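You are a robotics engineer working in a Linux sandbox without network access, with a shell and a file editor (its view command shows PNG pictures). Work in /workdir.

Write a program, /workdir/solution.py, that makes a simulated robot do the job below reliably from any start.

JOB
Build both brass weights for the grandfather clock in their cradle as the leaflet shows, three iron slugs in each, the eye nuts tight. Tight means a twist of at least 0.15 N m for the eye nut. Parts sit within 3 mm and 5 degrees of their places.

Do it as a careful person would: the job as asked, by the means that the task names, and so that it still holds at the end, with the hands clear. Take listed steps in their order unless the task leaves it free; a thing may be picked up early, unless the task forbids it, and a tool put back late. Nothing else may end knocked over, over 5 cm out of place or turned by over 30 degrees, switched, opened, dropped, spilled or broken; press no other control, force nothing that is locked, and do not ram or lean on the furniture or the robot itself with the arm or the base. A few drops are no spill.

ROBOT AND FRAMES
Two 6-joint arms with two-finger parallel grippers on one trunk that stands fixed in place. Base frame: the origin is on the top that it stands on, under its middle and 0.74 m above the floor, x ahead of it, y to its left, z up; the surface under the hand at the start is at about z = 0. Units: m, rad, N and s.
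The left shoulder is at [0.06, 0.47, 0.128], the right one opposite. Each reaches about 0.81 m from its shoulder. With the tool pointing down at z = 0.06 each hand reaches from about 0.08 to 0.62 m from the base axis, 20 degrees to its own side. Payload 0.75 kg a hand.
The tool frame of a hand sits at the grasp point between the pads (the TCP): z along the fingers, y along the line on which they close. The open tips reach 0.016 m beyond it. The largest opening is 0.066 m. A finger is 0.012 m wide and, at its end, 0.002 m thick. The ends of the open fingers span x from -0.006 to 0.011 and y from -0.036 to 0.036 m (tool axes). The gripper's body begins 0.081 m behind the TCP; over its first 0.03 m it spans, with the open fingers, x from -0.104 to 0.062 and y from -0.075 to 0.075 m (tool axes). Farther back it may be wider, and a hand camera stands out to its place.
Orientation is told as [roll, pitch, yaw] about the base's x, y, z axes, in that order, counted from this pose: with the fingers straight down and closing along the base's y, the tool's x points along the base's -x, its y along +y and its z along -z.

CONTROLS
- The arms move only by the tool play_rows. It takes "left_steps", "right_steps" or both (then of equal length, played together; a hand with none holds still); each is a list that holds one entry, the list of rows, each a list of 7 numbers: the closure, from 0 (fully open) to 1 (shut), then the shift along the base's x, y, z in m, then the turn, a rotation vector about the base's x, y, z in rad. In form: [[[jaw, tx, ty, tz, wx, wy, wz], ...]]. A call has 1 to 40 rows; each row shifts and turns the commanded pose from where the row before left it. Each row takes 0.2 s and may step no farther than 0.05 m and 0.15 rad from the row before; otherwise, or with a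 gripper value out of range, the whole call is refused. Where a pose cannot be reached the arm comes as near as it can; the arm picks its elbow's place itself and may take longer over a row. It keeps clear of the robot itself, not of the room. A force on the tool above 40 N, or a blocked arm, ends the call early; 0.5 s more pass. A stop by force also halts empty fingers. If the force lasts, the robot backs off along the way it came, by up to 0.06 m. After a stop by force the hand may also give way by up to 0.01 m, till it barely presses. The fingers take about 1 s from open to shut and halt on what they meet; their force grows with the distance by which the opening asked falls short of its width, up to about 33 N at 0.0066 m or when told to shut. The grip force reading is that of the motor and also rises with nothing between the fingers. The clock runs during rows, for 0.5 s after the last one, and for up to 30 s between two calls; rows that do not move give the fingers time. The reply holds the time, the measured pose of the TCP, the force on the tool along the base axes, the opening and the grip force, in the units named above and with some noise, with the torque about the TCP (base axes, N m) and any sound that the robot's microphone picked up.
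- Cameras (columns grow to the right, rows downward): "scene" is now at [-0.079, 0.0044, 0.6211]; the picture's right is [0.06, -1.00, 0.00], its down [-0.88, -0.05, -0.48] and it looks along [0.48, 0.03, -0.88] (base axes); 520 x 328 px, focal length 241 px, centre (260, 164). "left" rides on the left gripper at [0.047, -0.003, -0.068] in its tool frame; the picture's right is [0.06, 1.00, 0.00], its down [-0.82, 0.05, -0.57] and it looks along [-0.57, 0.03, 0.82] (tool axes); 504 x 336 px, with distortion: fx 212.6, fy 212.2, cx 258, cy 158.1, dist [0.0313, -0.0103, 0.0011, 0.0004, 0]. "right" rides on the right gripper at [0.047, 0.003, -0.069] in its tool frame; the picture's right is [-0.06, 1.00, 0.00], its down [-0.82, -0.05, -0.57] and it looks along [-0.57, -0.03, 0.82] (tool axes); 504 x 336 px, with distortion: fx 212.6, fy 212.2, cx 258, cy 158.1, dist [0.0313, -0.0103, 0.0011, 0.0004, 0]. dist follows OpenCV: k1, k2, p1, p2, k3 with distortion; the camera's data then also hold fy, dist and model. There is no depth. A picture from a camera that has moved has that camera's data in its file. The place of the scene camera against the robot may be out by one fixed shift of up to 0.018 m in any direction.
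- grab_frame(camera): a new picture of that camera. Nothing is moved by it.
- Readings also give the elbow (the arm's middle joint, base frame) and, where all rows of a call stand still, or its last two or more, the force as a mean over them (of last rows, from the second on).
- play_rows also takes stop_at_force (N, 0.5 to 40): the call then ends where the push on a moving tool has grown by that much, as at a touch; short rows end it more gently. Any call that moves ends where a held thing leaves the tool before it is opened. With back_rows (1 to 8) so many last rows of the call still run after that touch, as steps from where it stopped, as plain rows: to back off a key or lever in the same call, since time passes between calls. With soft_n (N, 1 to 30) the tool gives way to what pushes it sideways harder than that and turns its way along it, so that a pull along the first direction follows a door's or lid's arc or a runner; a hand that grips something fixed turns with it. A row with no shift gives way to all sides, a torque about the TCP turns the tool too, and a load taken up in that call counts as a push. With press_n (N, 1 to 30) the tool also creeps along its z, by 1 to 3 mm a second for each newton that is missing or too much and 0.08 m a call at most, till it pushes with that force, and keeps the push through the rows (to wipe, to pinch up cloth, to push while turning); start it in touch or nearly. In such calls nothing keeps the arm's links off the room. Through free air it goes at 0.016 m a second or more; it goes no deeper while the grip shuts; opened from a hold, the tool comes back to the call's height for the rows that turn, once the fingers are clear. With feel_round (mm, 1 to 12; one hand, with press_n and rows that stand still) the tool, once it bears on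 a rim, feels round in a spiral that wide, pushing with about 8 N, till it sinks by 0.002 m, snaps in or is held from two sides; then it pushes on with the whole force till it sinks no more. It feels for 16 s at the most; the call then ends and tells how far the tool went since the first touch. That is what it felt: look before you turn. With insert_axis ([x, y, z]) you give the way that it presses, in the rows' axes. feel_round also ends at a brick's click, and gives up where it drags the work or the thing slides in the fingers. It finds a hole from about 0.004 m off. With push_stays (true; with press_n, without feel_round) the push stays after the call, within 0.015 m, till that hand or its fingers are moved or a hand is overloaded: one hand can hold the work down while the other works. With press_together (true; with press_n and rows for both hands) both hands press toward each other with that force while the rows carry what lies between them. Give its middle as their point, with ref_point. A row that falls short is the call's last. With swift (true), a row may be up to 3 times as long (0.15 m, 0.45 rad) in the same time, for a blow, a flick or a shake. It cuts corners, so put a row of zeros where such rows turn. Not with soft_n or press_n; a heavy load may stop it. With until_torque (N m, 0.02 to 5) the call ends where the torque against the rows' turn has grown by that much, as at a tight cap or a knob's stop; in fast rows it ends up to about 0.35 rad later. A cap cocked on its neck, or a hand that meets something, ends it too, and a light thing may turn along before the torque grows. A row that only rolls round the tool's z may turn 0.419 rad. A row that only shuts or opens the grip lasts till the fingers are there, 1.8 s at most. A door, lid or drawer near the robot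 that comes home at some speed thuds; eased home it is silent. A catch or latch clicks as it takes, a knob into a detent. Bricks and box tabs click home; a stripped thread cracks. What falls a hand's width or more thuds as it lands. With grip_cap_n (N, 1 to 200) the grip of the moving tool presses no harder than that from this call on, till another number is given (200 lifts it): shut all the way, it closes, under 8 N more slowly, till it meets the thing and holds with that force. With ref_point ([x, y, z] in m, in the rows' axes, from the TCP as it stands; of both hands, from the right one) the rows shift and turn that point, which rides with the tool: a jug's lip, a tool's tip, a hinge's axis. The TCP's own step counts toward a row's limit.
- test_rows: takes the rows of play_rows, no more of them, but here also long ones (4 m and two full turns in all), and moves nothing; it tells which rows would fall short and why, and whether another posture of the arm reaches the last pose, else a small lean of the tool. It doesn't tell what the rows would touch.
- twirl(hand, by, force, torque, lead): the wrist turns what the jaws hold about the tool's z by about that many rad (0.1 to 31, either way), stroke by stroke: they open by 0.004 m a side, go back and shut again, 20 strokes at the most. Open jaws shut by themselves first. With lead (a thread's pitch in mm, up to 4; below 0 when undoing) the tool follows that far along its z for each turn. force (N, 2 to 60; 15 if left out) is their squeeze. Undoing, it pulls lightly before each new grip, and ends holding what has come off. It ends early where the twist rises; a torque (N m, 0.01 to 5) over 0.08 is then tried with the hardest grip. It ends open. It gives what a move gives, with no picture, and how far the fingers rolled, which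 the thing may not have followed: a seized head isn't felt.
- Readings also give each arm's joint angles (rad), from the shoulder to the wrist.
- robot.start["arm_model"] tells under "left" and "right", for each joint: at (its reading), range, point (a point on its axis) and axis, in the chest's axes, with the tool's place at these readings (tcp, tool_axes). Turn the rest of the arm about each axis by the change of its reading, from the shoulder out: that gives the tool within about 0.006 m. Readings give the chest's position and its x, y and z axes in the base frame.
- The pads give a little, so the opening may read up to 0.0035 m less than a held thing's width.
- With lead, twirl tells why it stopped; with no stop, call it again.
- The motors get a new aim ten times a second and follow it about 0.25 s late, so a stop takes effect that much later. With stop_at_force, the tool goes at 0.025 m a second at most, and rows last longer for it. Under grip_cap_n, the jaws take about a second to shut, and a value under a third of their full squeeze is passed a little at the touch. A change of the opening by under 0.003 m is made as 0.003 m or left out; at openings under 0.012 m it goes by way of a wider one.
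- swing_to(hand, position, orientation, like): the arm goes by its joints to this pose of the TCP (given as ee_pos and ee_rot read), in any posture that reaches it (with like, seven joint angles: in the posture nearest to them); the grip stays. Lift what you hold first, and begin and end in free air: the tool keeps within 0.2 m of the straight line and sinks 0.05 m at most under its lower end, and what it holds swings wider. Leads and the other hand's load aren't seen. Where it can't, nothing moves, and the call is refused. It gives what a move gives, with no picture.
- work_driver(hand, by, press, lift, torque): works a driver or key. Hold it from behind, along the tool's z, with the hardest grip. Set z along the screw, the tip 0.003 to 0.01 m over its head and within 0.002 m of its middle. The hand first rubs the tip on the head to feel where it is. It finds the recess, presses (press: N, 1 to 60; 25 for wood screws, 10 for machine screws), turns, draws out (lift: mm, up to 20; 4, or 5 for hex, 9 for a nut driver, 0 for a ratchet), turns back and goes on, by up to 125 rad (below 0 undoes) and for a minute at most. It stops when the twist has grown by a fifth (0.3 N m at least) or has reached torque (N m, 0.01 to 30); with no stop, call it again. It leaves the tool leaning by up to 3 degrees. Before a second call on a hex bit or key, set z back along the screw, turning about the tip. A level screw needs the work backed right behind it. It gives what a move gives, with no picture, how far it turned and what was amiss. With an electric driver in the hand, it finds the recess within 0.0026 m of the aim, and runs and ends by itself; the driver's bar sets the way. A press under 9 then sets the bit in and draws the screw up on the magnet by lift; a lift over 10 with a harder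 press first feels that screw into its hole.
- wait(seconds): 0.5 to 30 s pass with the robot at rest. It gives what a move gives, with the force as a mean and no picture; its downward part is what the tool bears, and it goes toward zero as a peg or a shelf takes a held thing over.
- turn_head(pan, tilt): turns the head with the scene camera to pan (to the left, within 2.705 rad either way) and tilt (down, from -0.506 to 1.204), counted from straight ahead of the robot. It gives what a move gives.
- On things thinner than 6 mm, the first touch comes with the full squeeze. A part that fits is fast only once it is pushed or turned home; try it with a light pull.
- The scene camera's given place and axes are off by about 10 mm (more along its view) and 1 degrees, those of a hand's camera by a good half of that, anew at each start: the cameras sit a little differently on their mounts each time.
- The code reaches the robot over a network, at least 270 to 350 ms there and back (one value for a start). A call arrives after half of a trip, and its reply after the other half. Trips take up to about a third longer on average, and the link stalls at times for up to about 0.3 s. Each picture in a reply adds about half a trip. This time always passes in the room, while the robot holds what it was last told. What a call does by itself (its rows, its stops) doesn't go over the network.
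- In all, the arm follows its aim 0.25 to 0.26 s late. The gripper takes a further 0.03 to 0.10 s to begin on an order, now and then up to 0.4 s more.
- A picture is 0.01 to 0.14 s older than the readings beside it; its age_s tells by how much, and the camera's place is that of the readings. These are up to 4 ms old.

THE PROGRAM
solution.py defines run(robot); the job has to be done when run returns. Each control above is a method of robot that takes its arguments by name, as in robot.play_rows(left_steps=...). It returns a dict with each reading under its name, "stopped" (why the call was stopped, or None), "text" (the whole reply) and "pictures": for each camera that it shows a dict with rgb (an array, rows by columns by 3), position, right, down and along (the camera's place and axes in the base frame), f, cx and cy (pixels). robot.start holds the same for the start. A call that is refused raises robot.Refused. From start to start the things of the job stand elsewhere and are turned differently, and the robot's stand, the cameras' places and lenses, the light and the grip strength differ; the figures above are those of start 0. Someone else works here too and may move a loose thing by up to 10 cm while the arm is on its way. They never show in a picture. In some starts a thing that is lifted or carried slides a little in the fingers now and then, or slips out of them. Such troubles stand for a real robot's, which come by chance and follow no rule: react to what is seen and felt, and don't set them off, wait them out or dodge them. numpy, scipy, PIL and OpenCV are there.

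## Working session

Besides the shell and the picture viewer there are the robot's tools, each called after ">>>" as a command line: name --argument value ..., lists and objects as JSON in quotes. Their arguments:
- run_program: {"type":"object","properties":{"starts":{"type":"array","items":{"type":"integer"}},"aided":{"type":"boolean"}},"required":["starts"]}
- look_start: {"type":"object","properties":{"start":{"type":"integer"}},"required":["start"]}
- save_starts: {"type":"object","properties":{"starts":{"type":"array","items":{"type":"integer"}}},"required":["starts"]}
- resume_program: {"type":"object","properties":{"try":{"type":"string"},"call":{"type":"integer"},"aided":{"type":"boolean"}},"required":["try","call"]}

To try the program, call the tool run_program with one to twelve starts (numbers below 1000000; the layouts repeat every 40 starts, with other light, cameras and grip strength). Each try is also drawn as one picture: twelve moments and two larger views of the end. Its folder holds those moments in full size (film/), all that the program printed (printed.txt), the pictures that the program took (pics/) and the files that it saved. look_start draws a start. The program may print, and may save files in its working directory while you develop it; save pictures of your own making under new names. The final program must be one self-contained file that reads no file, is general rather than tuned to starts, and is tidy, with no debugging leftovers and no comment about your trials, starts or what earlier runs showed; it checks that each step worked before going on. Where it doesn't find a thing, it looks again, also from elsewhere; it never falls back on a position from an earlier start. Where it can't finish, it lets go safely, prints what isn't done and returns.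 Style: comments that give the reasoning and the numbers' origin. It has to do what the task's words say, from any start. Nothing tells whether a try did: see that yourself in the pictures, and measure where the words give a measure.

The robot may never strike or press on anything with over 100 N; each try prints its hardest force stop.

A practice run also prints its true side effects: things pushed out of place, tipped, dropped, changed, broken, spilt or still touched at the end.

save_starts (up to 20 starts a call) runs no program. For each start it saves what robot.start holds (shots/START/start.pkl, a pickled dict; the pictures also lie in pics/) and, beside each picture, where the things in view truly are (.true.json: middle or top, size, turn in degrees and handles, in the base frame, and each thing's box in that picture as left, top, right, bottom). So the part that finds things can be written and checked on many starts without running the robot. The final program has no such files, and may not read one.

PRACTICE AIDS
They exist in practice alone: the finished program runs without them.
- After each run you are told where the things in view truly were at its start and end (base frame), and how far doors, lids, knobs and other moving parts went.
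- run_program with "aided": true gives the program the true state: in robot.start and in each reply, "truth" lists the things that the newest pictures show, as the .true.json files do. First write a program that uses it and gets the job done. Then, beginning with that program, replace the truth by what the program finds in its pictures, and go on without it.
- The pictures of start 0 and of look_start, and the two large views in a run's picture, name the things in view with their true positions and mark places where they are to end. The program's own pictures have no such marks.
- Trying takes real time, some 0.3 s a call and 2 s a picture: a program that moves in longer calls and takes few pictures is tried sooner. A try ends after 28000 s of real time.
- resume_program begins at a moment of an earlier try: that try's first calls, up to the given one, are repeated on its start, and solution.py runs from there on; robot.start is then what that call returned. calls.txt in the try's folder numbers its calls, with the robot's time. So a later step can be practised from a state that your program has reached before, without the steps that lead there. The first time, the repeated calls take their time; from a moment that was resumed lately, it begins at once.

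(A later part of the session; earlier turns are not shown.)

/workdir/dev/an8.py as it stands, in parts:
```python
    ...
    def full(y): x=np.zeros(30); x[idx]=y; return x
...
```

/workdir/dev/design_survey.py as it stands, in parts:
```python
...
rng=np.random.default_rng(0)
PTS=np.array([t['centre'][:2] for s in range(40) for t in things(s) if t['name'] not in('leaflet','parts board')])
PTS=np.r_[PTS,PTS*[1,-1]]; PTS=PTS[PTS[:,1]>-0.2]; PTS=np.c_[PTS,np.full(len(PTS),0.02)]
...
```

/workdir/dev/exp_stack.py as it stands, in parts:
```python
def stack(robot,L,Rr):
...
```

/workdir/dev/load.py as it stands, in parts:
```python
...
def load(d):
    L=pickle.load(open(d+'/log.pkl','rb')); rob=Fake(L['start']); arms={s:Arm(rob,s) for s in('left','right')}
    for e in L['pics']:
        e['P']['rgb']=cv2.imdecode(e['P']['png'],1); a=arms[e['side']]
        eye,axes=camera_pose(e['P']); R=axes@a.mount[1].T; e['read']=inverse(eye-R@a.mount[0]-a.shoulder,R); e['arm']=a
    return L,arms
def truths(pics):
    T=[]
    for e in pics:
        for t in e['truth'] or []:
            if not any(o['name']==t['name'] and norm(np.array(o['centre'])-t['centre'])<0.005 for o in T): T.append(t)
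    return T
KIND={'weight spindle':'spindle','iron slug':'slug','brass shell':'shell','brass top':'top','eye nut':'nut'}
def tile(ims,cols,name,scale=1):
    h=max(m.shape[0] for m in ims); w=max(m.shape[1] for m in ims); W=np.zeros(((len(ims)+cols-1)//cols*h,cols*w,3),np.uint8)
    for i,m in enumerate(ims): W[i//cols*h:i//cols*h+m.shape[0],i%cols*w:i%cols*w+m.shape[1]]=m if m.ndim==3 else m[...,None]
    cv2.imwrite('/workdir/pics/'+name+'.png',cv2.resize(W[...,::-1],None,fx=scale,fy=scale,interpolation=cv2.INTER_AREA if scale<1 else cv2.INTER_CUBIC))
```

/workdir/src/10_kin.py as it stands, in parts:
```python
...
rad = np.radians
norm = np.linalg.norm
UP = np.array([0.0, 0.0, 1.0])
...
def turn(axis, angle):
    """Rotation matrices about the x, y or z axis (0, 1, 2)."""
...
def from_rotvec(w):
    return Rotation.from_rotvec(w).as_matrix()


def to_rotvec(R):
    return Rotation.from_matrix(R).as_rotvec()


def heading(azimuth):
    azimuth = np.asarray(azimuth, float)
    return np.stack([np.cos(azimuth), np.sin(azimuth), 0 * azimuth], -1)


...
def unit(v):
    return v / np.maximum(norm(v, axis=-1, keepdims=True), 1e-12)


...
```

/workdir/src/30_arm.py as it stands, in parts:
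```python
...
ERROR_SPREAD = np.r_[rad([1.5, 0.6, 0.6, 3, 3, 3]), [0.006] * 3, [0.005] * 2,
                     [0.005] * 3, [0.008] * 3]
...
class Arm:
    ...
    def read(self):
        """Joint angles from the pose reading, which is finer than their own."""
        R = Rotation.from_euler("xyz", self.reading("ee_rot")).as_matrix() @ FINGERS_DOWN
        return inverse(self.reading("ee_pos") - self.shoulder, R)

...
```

View /workdir/pics/s.png

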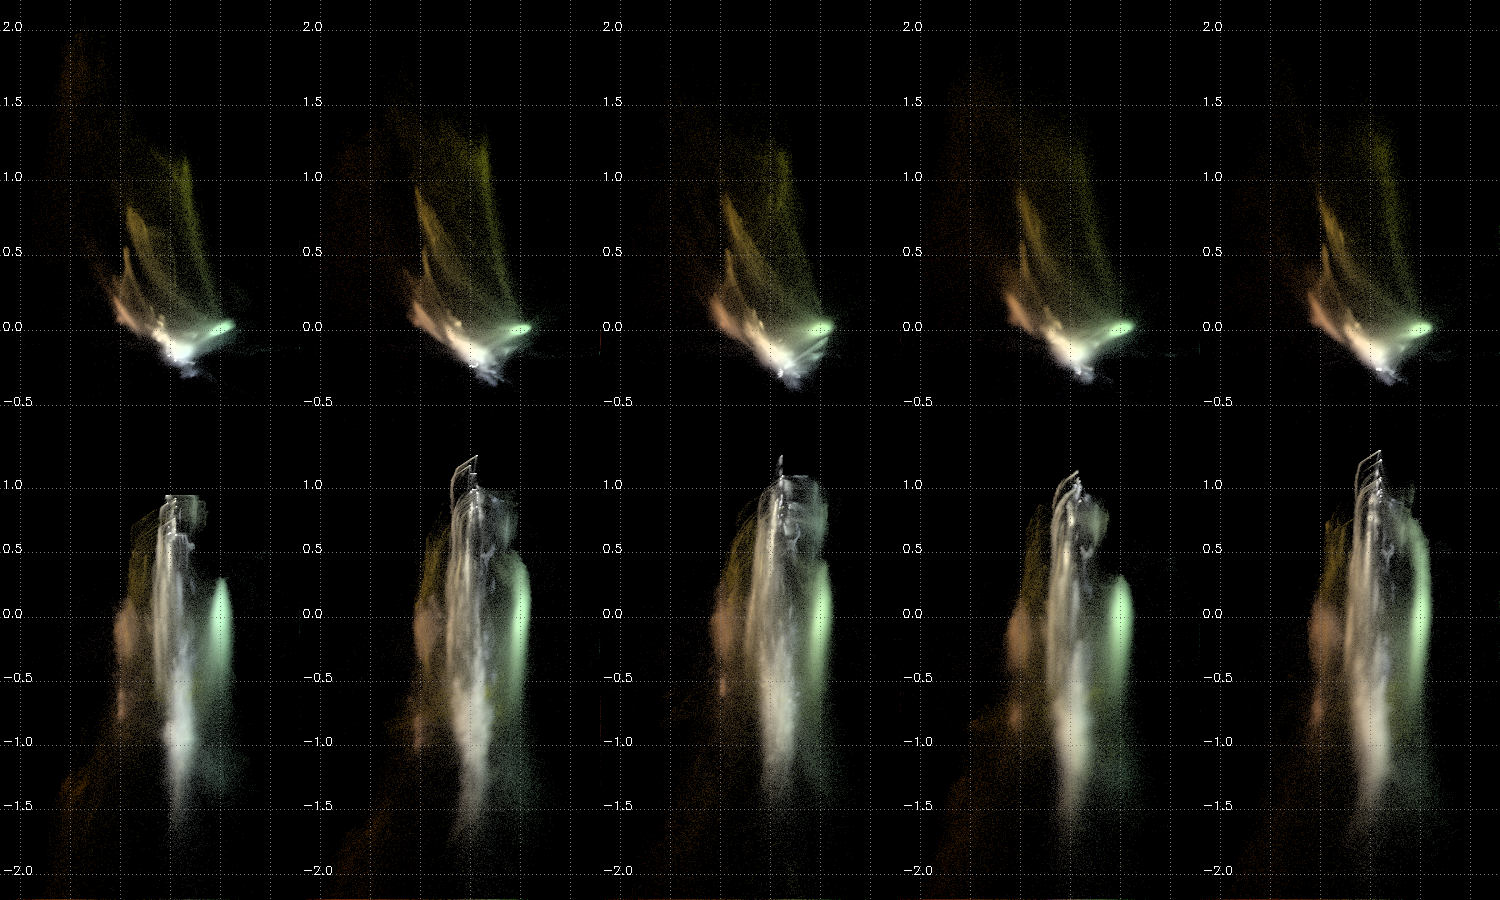

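```bash
cd /workdir; cat > src/20_shapes.py <<'E'


# -------------------------------------------------------------------- shapes
# Sizes were measured in close pictures. A thing is made of convex pieces, each
# with its material and its corners; the origin is in the middle of its foot.
def lathe(*rims, corners=40):
    """Corners of a turned piece, from its rims (radius, height)."""
    ring = heading((np.arange(corners) + 0.5) * 2 * np.pi / corners)
    return np.vstack([r * ring + z * UP for r, z in rims])


def block(width, length, low, high, y=0.0):
    return np.array([(i * width / 2, y + j * length / 2, z)
                     for i in (-1, 1) for j in (-1, 1) for z in (low, high)])


SOCKET_OFFSET = 0.06  # each socket from the cradle's middle, along its length
CRADLE_TOP = 0.024
RING_MIDDLE, RING_RADIUS, WIRE_RADIUS = 0.0275, 0.01225, 0.00225
EYE = lathe(*[(RING_RADIUS + WIRE_RADIUS * np.cos(a), WIRE_RADIUS * np.sin(a))
              for a in rad([-75, -38, 0, 38, 75])], corners=28) @ turn(1, np.pi / 2) + RING_MIDDLE * UP
PIECES = {
    "spindle": [("brass", block(0.014, 0.014, 0, 0.014)),
                ("brass", lathe((0.0285, 0.014), (0.0285, 0.019), (0.026, 0.023))),
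                ("steel", lathe((0.0025, 0.023), (0.0025, 0.175), corners=16))],
    "slug": [("iron", lathe((0.023, 0), (0.024, 0.001), (0.024, 0.041), (0.023, 0.042)))],
    "shell": [("brass", lathe((0.0278, 0), (0.0278, 0.138)))],
    "top": [("brass", lathe((0.025, 0), (0.0283, 0.007), (0.0283, 0.013), (0.012, 0.015)))],
    "nut": [("brass", lathe((0.0105, 0), (0.008, 0.015))), ("brass", EYE)],
    "cradle": [("wood", block(0.083, 0.228, 0, CRADLE_TOP))]
    + [("hole", block(0.015, 0.015, CRADLE_TOP, CRADLE_TOP, y)) for y in (-SOCKET_OFFSET, SOCKET_OFFSET)],
    "board": [("wood", block(0.072, 0.170, 0, 0.018))],
    "leaflet": [("paper", block(0.193, 0.42, 0, 0.265))],
}
WEIGHT = {"spindle": 1.2, "slug": 5.7, "shell": 1.2, "top": 1.5, "nut": 0.4}  # N
# The leaflet's steps: what goes on, and how high its foot ends above the table.
STEPS = [("spindle", 0.010), ("slug", 0.033), ("slug", 0.075), ("slug", 0.117),
         ("shell", 0.029), ("top", 0.161), ("nut", 0.176)]
ROD_TIP = 0.185
FULL_OPENING = 0.066


class Solid:
    """A box, or a cylinder along its own z, given by its half sizes."""

    def __init__(self, centre, half, R=np.eye(3), cylinder=False):
        self.centre, self.half = np.array(centre, float), np.array(half, float)
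        self.R, self.cylinder = R, cylinder

    def distance(self, points):
        local = np.abs((points - self.centre) @ self.R)
        if self.cylinder:
            local[..., 0] = np.hypot(local[..., 0], local[..., 1])
            local[..., 1] = 0
        over = local - self.half
        x, y, z = over[..., 0], over[..., 1], over[..., 2]
        outside = np.maximum(x, 0)**2 + np.maximum(y, 0)**2 + np.maximum(z, 0)**2
        return np.sqrt(outside) + np.minimum(np.maximum(np.maximum(x, y), z), 0)


def post(x, y, radius, height, R=np.eye(3)):
    return Solid(np.array([x, y, 0]) + R[:, 2] * height / 2, (radius, radius, height / 2), R, True)


# The camera mast leans back from the origin to the head at (-0.08, 0, 0.62).
MAST = [post(0, 0, 0.055, 0.03), post(0, 0, 0.035, 0.72, turn(1, -0.128))]
# The robot stops short of its own arm bases, so they are drawn generously.
ARM_BASES = [post(0.06, y, r, h) for y in (-0.47, 0.47) for r, h in ((0.085, 0.17), (0.12, 0.03))]


class Thing:
    """Something on the table, with the place and the axes of its foot."""

    def __init__(self, kind, p, R=np.eye(3)):
        self.kind, self.p, self.R = kind, np.array(p, float), R

    @property
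    def upright(self):
        return self.R[2, 2] > 0.97

    @property
    def height(self):
        return max(corners[:, 2].max() for _, corners in PIECES[self.kind])

    @property
    def middle(self):
        return self.p + self.R[:, 2] * self.height / 2

    def pieces(self):
        return [(material, self.p + corners @ self.R.T) for material, corners in PIECES[self.kind]]

    def solids(self):
        solids = []
        for material, corners in PIECES[self.kind]:
            low, high = corners.min(0), corners.max(0)
            if material != "hole":
                solids.append(Solid(self.p + self.R @ (low + high) / 2, (high - low) / 2, self.R,
                                    cylinder=len(corners) > 8 and corners is not EYE))
        return solids

    def spheres(self):
        """Spheres (x, y, z, radius) that cover a part."""
        rows = []
        for solid in self.solids():
            n = int(solid.half[2] / 0.0125) + 1
            for z in solid.half[2] * ((2 * np.arange(n) + 1) / n - 1):
                rows.append([*(solid.centre + self.R[:, 2] * z),
                             np.hypot(solid.half[1], solid.half[2] / n)])
        return np.array(rows)

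    def seen_from(self, p, R):
        """The same thing in the frame with origin p and axes R."""
        return Thing(self.kind, (self.p - p) @ R, R.T @ self.R)

    def carried_by(self, p, R):
        return Thing(self.kind, p + R @ self.p, R @ self.R)


def hand_spheres(opening):
    """Spheres in the tool frame: the wedge-shaped fingers first, then the rail,
    the camera, the finger motor and the wrist."""
    rows = []
    for z in (0.013, 0.006, -0.003, -0.014, -0.028, -0.045, -0.065):
        r = min(0.003 + 0.18 * (0.016 - z), 0.0135)
        rows += [(0.001 + i * r, j * (opening / 2 + r), z, 1.15 * r)
                 for i in (-1, 1) for j in (-1, 1)]
    rows += [(0, y, -0.092, 0.026) for y in (-0.054, -0.02, 0.02, 0.054)]
    rows += [(0.052, 0, -0.076, 0.013), (0.04, 0, -0.10, 0.02)]
    rows += [(x, y, -0.119, 0.024) for x in (-0.068, -0.091) for y in (-0.012, 0.012)]
    rows += [(0, 0, z, 0.037) for z in (-0.125, -0.16, -0.195)]
    return np.array(rows)


FINGER_SPHERES = 28
HAND_SPHERES = len(hand_spheres(0))


def gaps(centres, radii, solids):
    """Distance of each sphere from the nearest solid, exact up to 0.06 m."""
    best = np.full(centres.shape[:-1], 1.0)
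    for solid in solids:
        box = np.abs(solid.R) @ solid.half + 0.06 + radii.max()
        near = (np.abs(centres - solid.centre) < box).all(-1)
        best[near] = np.minimum(best[near], solid.distance(centres[near]))
    return best - radii
E
cat > src/40_view.py <<'E'


# ------------------------------------------------------------------ pictures
def ramp(x, zero, one):
    return np.clip((x - zero) / (one - zero), 0, 1)


def sample(image, uv):
    """The image at pixel places of any shape; zero outside of it."""
    flat = np.nan_to_num(uv, nan=-9).astype(np.float32).reshape(-1, uv.shape[-2], 2)
    values = cv2.remap(image, flat, None, cv2.INTER_LINEAR)
    return values.reshape(uv.shape[:-1] + image.shape[2:])


def colours(rgb):
    """Log ratios of green to red and to blue, which shadows leave unchanged,
    and the green itself."""
    red, green, blue = cv2.split(cv2.GaussianBlur(rgb.astype(np.float32), (0, 0), 0.8) + 4)
    return np.log(green / red), np.log(green / blue), green


class Lens:
    """What stays the same in one hand camera's pictures, learnt from a few of
    them: the green table's colour, and the pixels that the open fingers hide."""

    def __init__(self, pictures):
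        planes = [colours(picture["rgb"]) for picture in pictures]
        greens = [(a > 0.08) & (a + b > 0.3) & (b < 0.6) & (g > 35) for a, b, g in planes]
        self.table = [np.median(np.concatenate([plane[i][m][::7] for plane, m in zip(planes, greens)]))
                      for i in range(3)]
        shown = sum(cv2.blur(np.hypot(a - self.table[0], b - self.table[1]), (5, 5)) < 0.06
                    for a, b, _ in planes)
        fingers = ndimage.binary_opening(np.pad(shown < 1, 5, "edge"), iterations=2)
        self.free = ~ndimage.binary_dilation(fingers, iterations=5)[5:-5, 5:-5]


class View:
    """One picture of a hand camera: where it was taken, and how much each pixel
    looks like each material."""

    def __init__(self, arm, picture, read):
        self.arm, self.read = arm, read
        self.focal = np.array([picture["f"], picture.get("fy", picture["f"])])
        self.centre = np.array([picture["cx"], picture["cy"]])
        self.distortion = np.array(picture.get("dist", np.zeros(5)), float)
        self.rgb, self.eye, self.axes = picture["rgb"], *arm.camera(read)
        a, b, green = colours(self.rgb)
        a, b = a - arm.lens.table[0], b - arm.lens.table[1]
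        # Against the table at (0, 0), grey lies at (-0.2, -0.2), wood at
        # (-0.5, 0.1) and brass, even where it mirrors the table, above b = 0.5.
        table = ramp(a, -0.14, -0.06) * ramp(b, -0.16, -0.08) * ramp(b, 0.3, 0.18)
        seen = (table > 0.9) & arm.lens.free
        self.level = np.median(green[seen]) if seen.mean() > 0.03 else arm.lens.table[2]
        light = green / self.level
        brass = ramp(b + 0.4 * a, 0.1, 0.3)
        looks = {"table": table * ramp(light, 0.2, 0.4), "brass": brass,
                 "wood": ramp(a, -0.36, -0.44) * (1 - brass) * ramp(light, 0.25, 0.4),
                 "iron": ramp(a + b, -0.12, -0.26) * ramp(a, -0.38, -0.28) * ramp(light, 1.35, 1.05),
                 "hole": ramp(light, 0.55, 0.35), "free": 1.0}
        self.maps = {name: (255 * value * arm.lens.free).astype(np.uint8) for name, value in looks.items()}

    def looks(self, material, uv):
        return sample(self.maps[material], uv) / np.float32(255)

    def project(self, points):
        local = (points - self.eye) @ self.axes
        x, y = (local[..., i] / np.maximum(local[..., 2], 1e-6) for i in (0, 1))
        r2 = x * x + y * y
        r2 = np.where(r2 < 2.8, r2, np.nan)  # beyond the picture's corners
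        k1, k2, p1, p2, k3 = self.distortion
        radial = 1 + r2 * (k1 + r2 * (k2 + r2 * k3))
        return self.centre + self.focal * np.stack(
            [x * radial + 2 * p1 * x * y + p2 * (r2 + 2 * x * x),
             y * radial + 2 * p2 * x * y + p1 * (r2 + 2 * y * y)], -1)

    def rays(self, uv):
        """Directions in the camera's own axes."""
        flat = cv2.undistortPoints(((uv - self.centre) / self.focal).reshape(-1, 1, 2),
                                   np.eye(3), self.distortion)[:, 0]
        return unit(np.c_[flat, np.ones(len(flat))])

    def shows(self, point, reach=0.75):
        return norm(point - self.eye) < reach and self.looks("free", self.project(point[None]))[0] > 0.5

    def sensitivity(self):
        """How the camera shifts and turns with each of the arm's errors (6 x 17)."""
        eye, axes = self.arm.camera(self.read)
        poses = [self.arm.camera(self.read, self.arm.errors + 1e-5 * row)
                 for row in np.eye(len(ERROR_SPREAD))]
        return np.array([np.r_[e - eye, to_rotvec(R @ axes.T)] for e, R in poses]).T / 1e-5

    def outline(self, thing):
        """For each material of a thing: points on its outline in this view,
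        three pixels apart, and the outward normals there in the picture."""
        hulls = []
        for material, corners in thing.pieces():
            local = (corners - self.eye) @ self.axes
            if local[:, 2].min() > 0.01:
                flat = self.focal * local[:, :2] / local[:, 2:]
                loop = cv2.convexHull(flat.astype(np.float32), returnPoints=False)[:, 0]
                loop = np.r_[loop, loop[0]]
                side = np.diff(flat[loop], axis=0)
                hulls.append((material, corners[loop], flat[loop[:-1]], side,
                              unit(side[:, ::-1] * [1, -1])))
        outlines = []
        for hull in hulls:
            material, corners, flat, side, normals = hull
            length = np.r_[0, np.cumsum(norm(side, axis=1))]
            place = np.interp(np.arange(0.5, length[-1], max(3, length[-1] / 150)),
                              length, np.arange(len(length)))
            i, share = place.astype(int), (place % 1)[:, None]
            keep = np.ones(len(i), bool)
            for other in hulls:
                if other is not hull and other[0] == material:
                    offsets = (flat[i] + share * side[i])[:, None] - other[2]
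                    keep &= (offsets * other[4]).sum(-1).max(1) > 1.5
            points = corners[i] + share * (corners[i + 1] - corners[i])
            keep &= self.looks("free", self.project(points)) > 0.99
            if keep.any():
                outlines.append((material, points[keep], normals[i][keep]))
        return outlines

    def edges(self, material, points, normals, reach):
        """Search along each normal for the step from this material to another.
        Gives how far out it lies in pixels, and its strength from 0 to 1."""
        out = np.arange(-reach - 2, reach + 2.1, 0.5)
        uv = self.project(points)[:, None] + normals[:, None] * out[:, None]
        along = (normals[:, ::-1] * [1, -1])[:, None]
        profile = sum(sample(self.rgb, uv + k * along).astype(np.float32) for k in (-1, 0, 1)) / 3
        step = norm(profile[:, 6:-2] - profile[:, 2:-6], axis=2) / self.level
        free = self.looks("free", uv)
        fitting = free[:, :-8] * free[:, 8:]
        if material != "steel":  # the rod only mirrors what is round it
            alike = self.looks(material, uv)
            fitting = fitting * ramp(np.maximum(alike[:, :-8], alike[:, 2:-6]) - alike[:, 8:], 0.1, 0.5)
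        rows = np.arange(len(uv))
        nearness = 1 - 0.3 * (out[4:-4] / reach)**2
        best = np.clip((np.sqrt(step) * fitting * nearness).argmax(1), 1, step.shape[1] - 2)
        for _ in range(2):
            best = np.clip(best + np.argmax([step[rows, best + k] for k in (-1, 0, 1)], 0) - 1,
                           1, step.shape[1] - 2)
        before, peak, after = (step[rows, best + k] for k in (-1, 0, 1))
        shift = np.clip((after - before) / (2 * (2 * peak - before - after) + 1e-6), -1, 1)
        strength = ramp(peak, 0.06, 0.2) * fitting[rows, best] * (peak >= np.maximum(before, after))
        return out[4:-4][best] + 0.5 * shift, strength
E
cat > src/50_find.py <<'E'


# ------------------------------------------------------- fitting and finding
# How far a thing may be from where it is thought to be: shifts, then turns.
ON_TABLE = np.array([0.02, 0.02, 0, 0, 0, 0.5])


def fit(views, things, reaches, spread=ON_TABLE, pointing=0.001, calibrate=False):
    """Move things until their outlines lie on the edges in the pictures, by
    robust Gauss-Newton steps. Each camera may also point wrong by a little
    (rad); with calibrate, the errors of the arms are fitted as well. A spread
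    is given for all things or for each. Gives what remains of each spread."""
    arms = list(dict.fromkeys(view.arm for view in views)) if calibrate else []
    spread = np.broadcast_to(spread, (len(things), 6))
    scale = np.concatenate([spread.ravel(), [pointing] * 3 * len(views)] + [ERROR_SPREAD] * len(arms))
    first_view, first_arm = spread.size, spread.size + 3 * len(views)
    state = np.zeros(len(scale))
    for k, arm in enumerate(arms):
        state[first_arm + 17 * k:][:17] = arm.errors / ERROR_SPREAD
    sensitivities = [view.sensitivity() for view in views] if calibrate else []
    for reach in reaches:
        blocks = []
        for v, view in enumerate(views):
            for t, thing in enumerate(things):
                if norm(thing.middle - view.eye) > 0.6:
                    continue
                for material, points, normals in view.outline(thing):
                    miss, strength = view.edges(material, points, normals, reach)
                    moved = view.project(points[:, None] + 1e-5 * np.eye(4, 3))
                    rate = np.nan_to_num(((moved[:, :3] - moved[:, 3:]) * normals[:, None]).sum(-1) / 1e-5)
                    camera = -np.c_[rate, np.cross(points - view.eye, rate)]
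                    rows = np.c_[rate, np.cross(points - thing.middle, rate), camera[:, 3:]]
                    index = np.r_[6 * t:6 * t + 6, first_view + 3 * v:first_view + 3 * v + 3]
                    if calibrate:
                        rows = np.c_[rows, camera @ sensitivities[v]]
                        index = np.r_[index, first_arm + 17 * arms.index(view.arm) + np.arange(17)]
                    blocks.append((index, rows * scale[index], miss, strength))
        step = np.zeros(len(scale))
        for width in (reach, reach / 2, reach / 4):
            matrix, vector = np.eye(len(scale)), -state
            for index, rows, miss, strength in blocks:
                weighted = rows.T * (strength / (1 + ((miss - rows @ step[index]) / width)**2))
                matrix[np.ix_(index, index)] += weighted @ rows
                vector[index] += weighted @ miss
            step = np.linalg.solve(matrix, vector)
        state = state + step
        for thing, motion in zip(things, (step * scale)[:first_view].reshape(-1, 6)):
            twist = from_rotvec(motion[3:])
            thing.p = thing.middle + motion[:3] + twist @ (thing.p - thing.middle)
            thing.R = twist @ thing.R
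        for k, arm in enumerate(arms):
            arm.errors = (state * scale)[first_arm + 17 * k:][:17]
        for view, twist in zip(views, (state * scale)[first_view:first_arm].reshape(-1, 3)):
            view.eye, axes = view.arm.camera(view.read)
            view.axes = from_rotvec(twist) @ axes
    return (np.sqrt(np.diag(np.linalg.inv(matrix))) * scale)[:first_view].reshape(-1, 6)


def landmarks(view):
    """Slugs, discs and nuts that stand free on the green in a picture: a class
    number, the height of their middle, and the ray to it."""
    found = []
    for material in ("iron", "brass"):
        mask = cv2.morphologyEx(np.uint8(view.maps[material] > 127), cv2.MORPH_CLOSE, np.ones((5, 5)))
        mask = cv2.morphologyEx(mask, cv2.MORPH_OPEN, np.ones((3, 3)))
        for contour in cv2.findContours(mask, cv2.RETR_EXTERNAL, cv2.CHAIN_APPROX_NONE)[0]:
            hull = cv2.convexHull(contour)
            moments = cv2.moments(hull)
            if moments["m00"] < 60:
                continue
            middle = np.array([moments["m10"], moments["m01"]]) / moments["m00"]
            around = contour[:, 0] + 5 * unit(contour[:, 0] - middle)
            ray = view.rays(middle)[0]
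            down = -(view.axes @ ray)[2]
            if down < 0.45 or view.looks("free", around).mean() < 0.95 or view.looks("table", around).mean() < 0.5:
                continue
            area = moments["m00"] * ray[2]**3 * ((view.eye[2] - 0.015) / down / view.focal[0])**2
            if material == "iron" and 0.0012 < area < 0.004:
                found.append((0, 0.021, *ray))
            elif material == "brass" and 0.0012 < area < 0.0036:
                found.append((1, 0.014, *ray))
            elif material == "brass" and 0.0003 < area < 0.0012:
                found.append((2, 0.007, *ray))
    return np.array(found).reshape(-1, 5)


def align_landmarks(views, arms):
    """Rough calibration: change the arms' errors until each landmark falls on
    one spot of the table from all views. Marks of one class attract each other
    within a width that shrinks from the errors' size to a few millimetres.
    Gives the share of the marks that have found a partner."""
    marks = [landmarks(view) for view in views]
    sensitivities = [view.sensitivity() * ERROR_SPREAD for view in views]
    source = np.repeat(np.arange(len(views)), [len(m) for m in marks])
    kind = np.concatenate(marks)[:, 0]
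    related = (kind[:, None] == kind) & (source[:, None] != source)
    for width in np.geomspace(0.035, 0.004, 24):
        spots, rates = [], []
        for view, mark, sensitivity in zip(views, marks, sensitivities):
            rays = mark[:, 2:] @ view.axes.T
            reach = rays * ((mark[:, 1] - view.eye[2]) / rays[:, 2])[:, None]
            moved = sensitivity[:3].T + np.cross(sensitivity[3:].T, reach[:, None])
            rate = np.zeros((len(mark), len(arms), 17, 2))
            rate[:, arms.index(view.arm)] = moved[..., :2] - moved[..., 2:] * (rays[:, :2] / rays[:, 2:])[:, None]
            spots.append((view.eye + reach)[:, :2])
            rates.append(rate.reshape(len(mark), 17 * len(arms), 2))
        spots, rates = np.concatenate(spots), np.concatenate(rates)
        pull = related * np.exp(-((spots[:, None] - spots)**2).sum(-1) / (2 * width**2))
        weight = pull / (pull.sum(1, keepdims=True) + 0.1)
        laplacian = (np.diag((weight + weight.T).sum(1)) - weight - weight.T) / width**2
        state = np.concatenate([arm.errors / ERROR_SPREAD for arm in arms])
        matrix = np.eye(len(state)) + sum(rates[..., i].T @ laplacian @ rates[..., i] for i in (0, 1))
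        vector = state + sum(rates[..., i].T @ laplacian @ spots[:, i] for i in (0, 1))
        for arm, errors in zip(arms, (state - np.linalg.solve(matrix, vector)).reshape(-1, 17)):
            arm.errors = errors * ERROR_SPREAD
        for view in views:
            view.eye, view.axes = view.arm.camera(view.read)
    return (pull.max(1) > 0.5).mean()
E
cat >> dev/load.py <<'E'
def views_of(L,arms,n=24):
    for s,a in arms.items(): a.lens=Lens([e['P'] for e in L['pics'][:n] if e['side']==s])
    return [View(e['arm'],e['P'],e['read']) for e in L['pics'][:n]]
def true_thing(t):
    k=KIND.get(t['name']) or {'parts board':'board','leaflet':'leaflet'}[t['name']]; c=np.array(t['centre']); y=rad(t['yaw'])
    if k in('board','leaflet'): return Thing(k,c*[1,1,0],turn(2,y+np.pi/2))
    R=turn(2,y)@turn(0,rad(t['tilt']))
    if k=='nut': R=R@turn(2,np.pi/2)
    th=Thing(k,c,R); th.p=c-R[:,2]*th.height/2
    if t['tilt']==0 and abs(th.p[2])<0.002: th.p[2]=0
    return th
def draw(v,things,s=1,reach=0):
    m=cv2.resize(v.rgb,None,fx=s,fy=s,interpolation=cv2.INTER_CUBIC)
    for t in things:
        for mat,X,n in v.outline(t):
            uv=v.project(X)
            if reach: d,w=v.edges(mat,X,n,reach)
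            for i,u in enumerate(uv):
                cv2.circle(m,tuple(np.int32(((u+.5)*s-.5)*16)),8,(255,0,255),-1,cv2.LINE_AA,4)
                if reach and w[i]>0.3: cv2.circle(m,tuple(np.int32(((u+n[i]*d[i]+.5)*s-.5)*16)),8,(0,255,255),-1,cv2.LINE_AA,4)
    return m[::-1,::-1].copy()
def classes(v):
    M=v.maps; m=np.zeros(v.rgb.shape)
    for k,c in (('table',(0,.45,0)),('brass',(1,1,0)),('wood',(.8,.2,0)),('iron',(.3,.4,1))): m+=M[k][...,None]*np.array(c)
    m[M['free']==0]=70
    return np.clip(m,0,255).astype(np.uint8)[::-1,::-1].copy()
E
python3 - <<'E'
exec(open('dev/load.py').read())
for s in (41,42,43,49,68):
    L,arms=load(f'runs/026_start{s}'); t0=time.time(); V=views_of(L,arms); t1=time.time()
    sc=align_landmarks(V,list(arms.values())); t2=time.time()
    print(s,'marks',[len(landmarks(v)) for v in V],round(sc,2),'t',round(t1-t0,1),round(t2-t1,1))
    for a in arms.values(): print('   ',np.degrees(a.errors[:6]).round(1),(a.errors[6:9]*1000).round(1),(a.errors[11:14]*1000).round(1))
    if s==42:
        T=[true_thing(t) for t in truths(L['pics'])]
        tile([f for i in (0,3,5,7,12,15,17,19) for f in (draw(V[i],T),classes(V[i]))],4,'s')
E
```

```text
41 marks [2, 3, 3, 5, 3, 3, 2, 4, 3, 1, 2, 1, 3, 2, 3, 7, 3, 4, 2, 4, 2, 1, 1, 0] 0.84 t 0.2 0.1
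    [-1.4 -0.1 -0.6  4.3  0.1  1.4] [ -1.3  -2.5 -13. ] [-4.3  0.2  9.3]
    [-0.   0.7 -0.  -1.1  1.2  1.9] [ 1.3  2.5 -1.8] [ 1.8 -0.  -0.6]
42 marks [1, 6, 2, 4, 2, 6, 4, 3, 3, 2, 1, 1, 4, 4, 4, 4, 3, 2, 3, 3, 2, 1, 1, 0] 0.88 t 0.2 0.1
    [ 1.9  0.9 -0.  -4.4  1.5  2.3] [ 1.9 -1.  -5.4] [-2.3 -1.1  0.4]
    [-0.1  0.5 -0.2 -0.8  0.3 -1.2] [-1.9  1.   2.6] [-6.5  3.4  4.2]
43 marks [2, 3, 2, 5, 2, 1, 2, 5, 2, 1, 3, 2, 3, 6, 2, 7, 2, 2, 3, 5, 3, 2, 1, 0] 0.88 t 0.2 0.1
    [ 0.1 -0.3 -0.1 -0.9 -0.9 -1. ] [-1.   3.1 -2.5] [1.3 1.1 3.5]
    [-1.1 -0.6 -0.4  3.6  0.3  0.4] [ 1.  -3.1  0.9] [ 0.8 -2.6 -1.8]
49 marks [1, 3, 1, 7, 4, 6, 2, 5, 4, 0, 2, 0, 2, 4, 0, 5, 3, 5, 4, 5, 3, 1, 4, 1] 0.92 t 0.2 0.2
    [-1.1 -0.   0.5  3.7 -2.6  3.7] [-0.9  0.2 -0.4] [-0.6 -7.2  6.8]
    [ 0.1  0.  -0.   0.8 -2.6  0.1] [ 0.9 -0.2 -0.3] [-3.5 -0.8  3.6]
68 marks [3, 1, 2, 5, 3, 5, 4, 3, 3, 2, 2, 0, 1, 2, 2, 7, 1, 4, 2, 4, 2, 3, 3, 1] 0.89 t 0.2 0.1
    [ 0.3 -0.3  0.3 -2.  -0.3 -0.6] [ 0.   2.  -7.5] [-6.2  4.1  6.6]
    [-0.3  0.3  0.6  0.4 -0.3 -0.2] [-0. -2.  0.] [-1.1  4.1 -2.7]
```

View /workdir/pics/s.png

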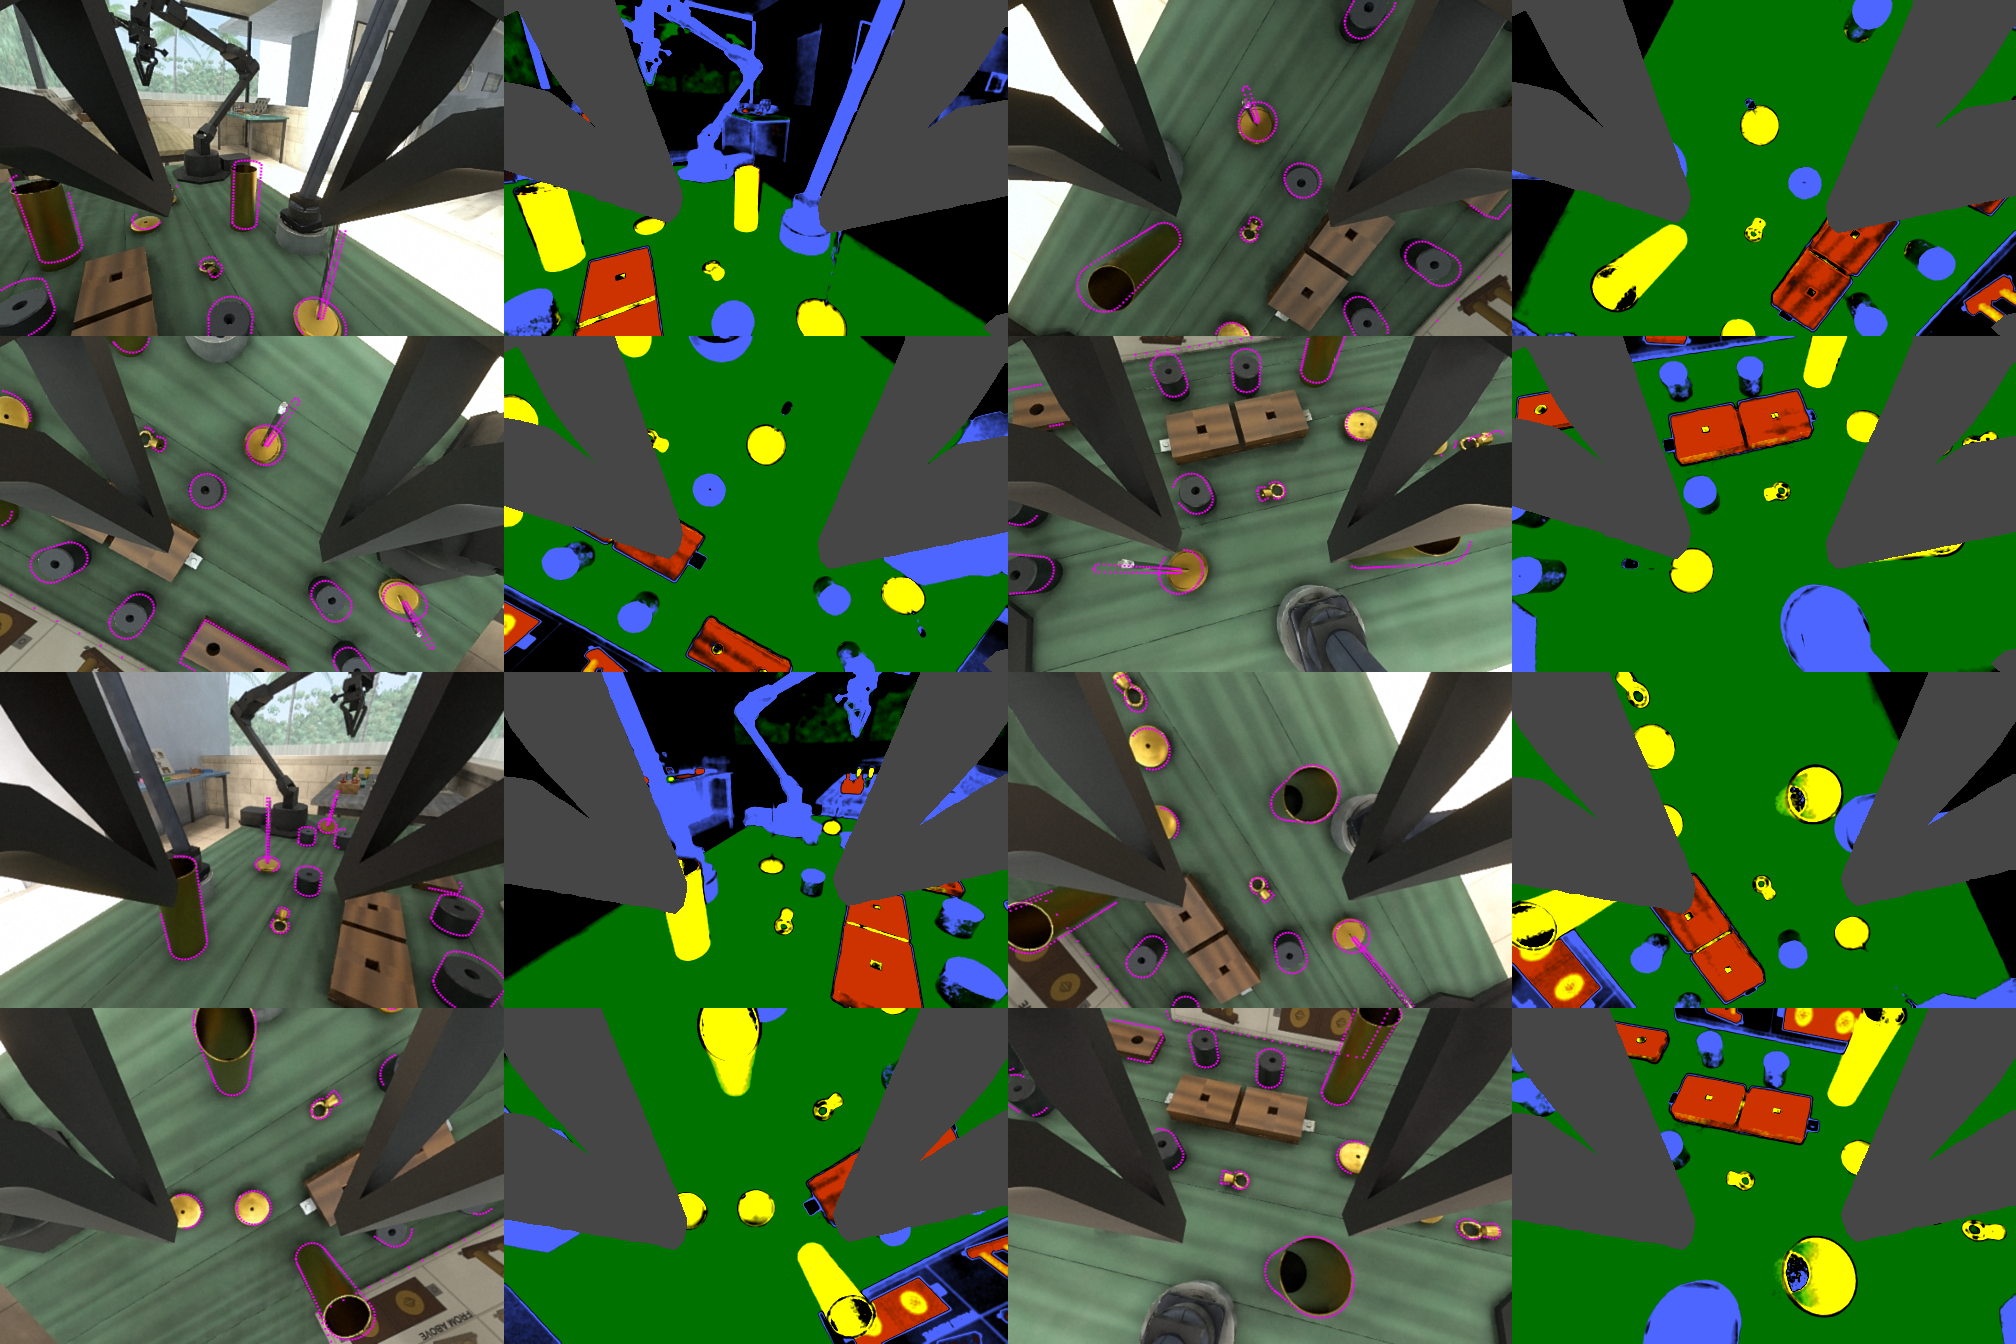

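```bash
cd /workdir; cat >> dev/load.py <<'E'
def true_calibration(L,arms,V,rough=True):
    if rough: align_landmarks(V,list(arms.values()))
    T=[true_thing(t) for t in truths(L['pics'][:len(V)])]; T=[t for t in T if t.kind in('slug','shell','top') or t.kind=='spindle' and t.upright]
    P=[t.p.copy() for t in T]
    fit(V,T,(9,7,5,4),spread=np.array([.01,.01,0,0,0,0]),calibrate=True)
    for r in ((6,4),(3,),(2,2)):
        for t,p in zip(T,P): t.p=p.copy()
        fit(V,T,r,spread=np.array([.0002,.0002,0,0,0,0]),calibrate=True)
    return T
E
python3 - <<'E'
exec(open('dev/load.py').read())
out={}
for s in (41,42,43,49,68):
    L,arms=load(f'runs/026_start{s}'); V=views_of(L,arms); t0=time.time(); T=true_calibration(L,arms,V)
    print(s,round(time.time()-t0,1))
    for a in arms.values(): print('   ',np.degrees(a.errors[:6]).round(2),(a.errors[6:9]*1000).round(1),np.degrees(a.errors[9:11]).round(2),(a.errors[11:14]*1000).round(1),np.degrees(a.errors[14:]).round(2))
    st={}
    for v in V:
        for t in T:
            for m,X,n in v.outline(t):
                d,w=v.edges(m,X,n,2); z=((X-t.p)@t.R)[:,2]; mm=norm(X-v.eye,axis=1)/212*1000
                for zz,dd,ww,k in zip(z,d,w,mm):
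                    if k<2.2: st.setdefault((t.kind,m,0 if zz<0.0012 else 2 if zz>t.height-0.0025 else 1),[]).append((dd*k,ww,dd))
    print('   ',' '.join('%s/%s/%d %.2f±%.2f(%.2f)'%(k[0][:2],k[1][0],k[2],np.median((A:=np.array(v))[A[:,1]>.3,0]),np.median(abs(A[A[:,1]>.3,2]-np.median(A[A[:,1]>.3,2]))),A[:,1].mean()) for k,v in sorted(st.items()) if len(v)>30))
    if s==42:
        T=[true_thing(t) for t in truths(L['pics'])]
        tile([draw(V[i],T,3,2)[a:a+500,b:b+900] for i,a,b in ((7,0,300),(3,400,500),(19,50,300),(15,300,500))],2,'s')
E
```

```text
41 1.4
    [-1.51 -0.08 -0.27  4.49  0.15  0.96] [ 0.5 -2.4 -0.7] [0.19 0.23] [-4.  -1.8  7.1] [ 0.02 -0.06  0.04]
    [ 0.4   0.06 -0.07 -1.36  0.98  2.07] [3.8 1.7 3.2] [-0.55 -0.16] [ 1.3  1.6 -2.1] [0.32 0.16 0.04]
    sh/b/0 -0.17±0.18(0.90) sh/b/1 -0.52±0.19(0.81) sh/b/2 -0.83±0.36(0.96) sl/i/0 0.28±0.43(0.11) sl/i/1 0.39±0.26(0.59) sl/i/2 0.32±0.34(0.89) sp/b/1 -0.57±0.36(0.84) sp/s/1 0.21±0.28(0.86) to/b/1 -0.58±0.56(0.79) to/b/2 0.30±0.23(0.92)
42 1.2
    [ 1.19  0.37 -0.21 -4.5   1.66  2.56] [ 4.8  6.1 -0.1] [-0.17 -0.39] [-1.7  0.3 -1. ] [-0.05 -0.16  0.06]
    [ 0.29 -0.35 -0.02 -0.92  0.27 -1.08] [-0.7  1.6  2.1] [-0.17  0.34] [-7.9  4.2  2.4] [-0.05 -0.14 -0.06]
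    sh/b/0 -0.14±0.16(0.74) sh/b/1 -0.35±0.23(0.81) sh/b/2 -0.66±0.33(0.84) sl/i/0 -0.04±0.47(0.08) sl/i/1 -0.03±0.51(0.57) sl/i/2 0.07±0.47(0.90) sp/b/1 -0.14±0.30(0.86) sp/s/1 0.01±0.38(0.96) to/b/1 -0.24±0.37(0.86) to/b/2 0.37±0.16(0.96)Traceback (most recent call last):
  File "<stdin>", line 17, in <module>
  File "<string>", line 40, in draw
  File "/workdir/src/40_view.py", line 134, in edges
    alike = self.looks(material, uv)
  File "/workdir/src/40_view.py", line 63, in looks
    return sample(self.maps[material], uv) / np.float32(255)
                  ~~~~~~~~~^^^^^^^^^^
KeyError: 'paper'
```

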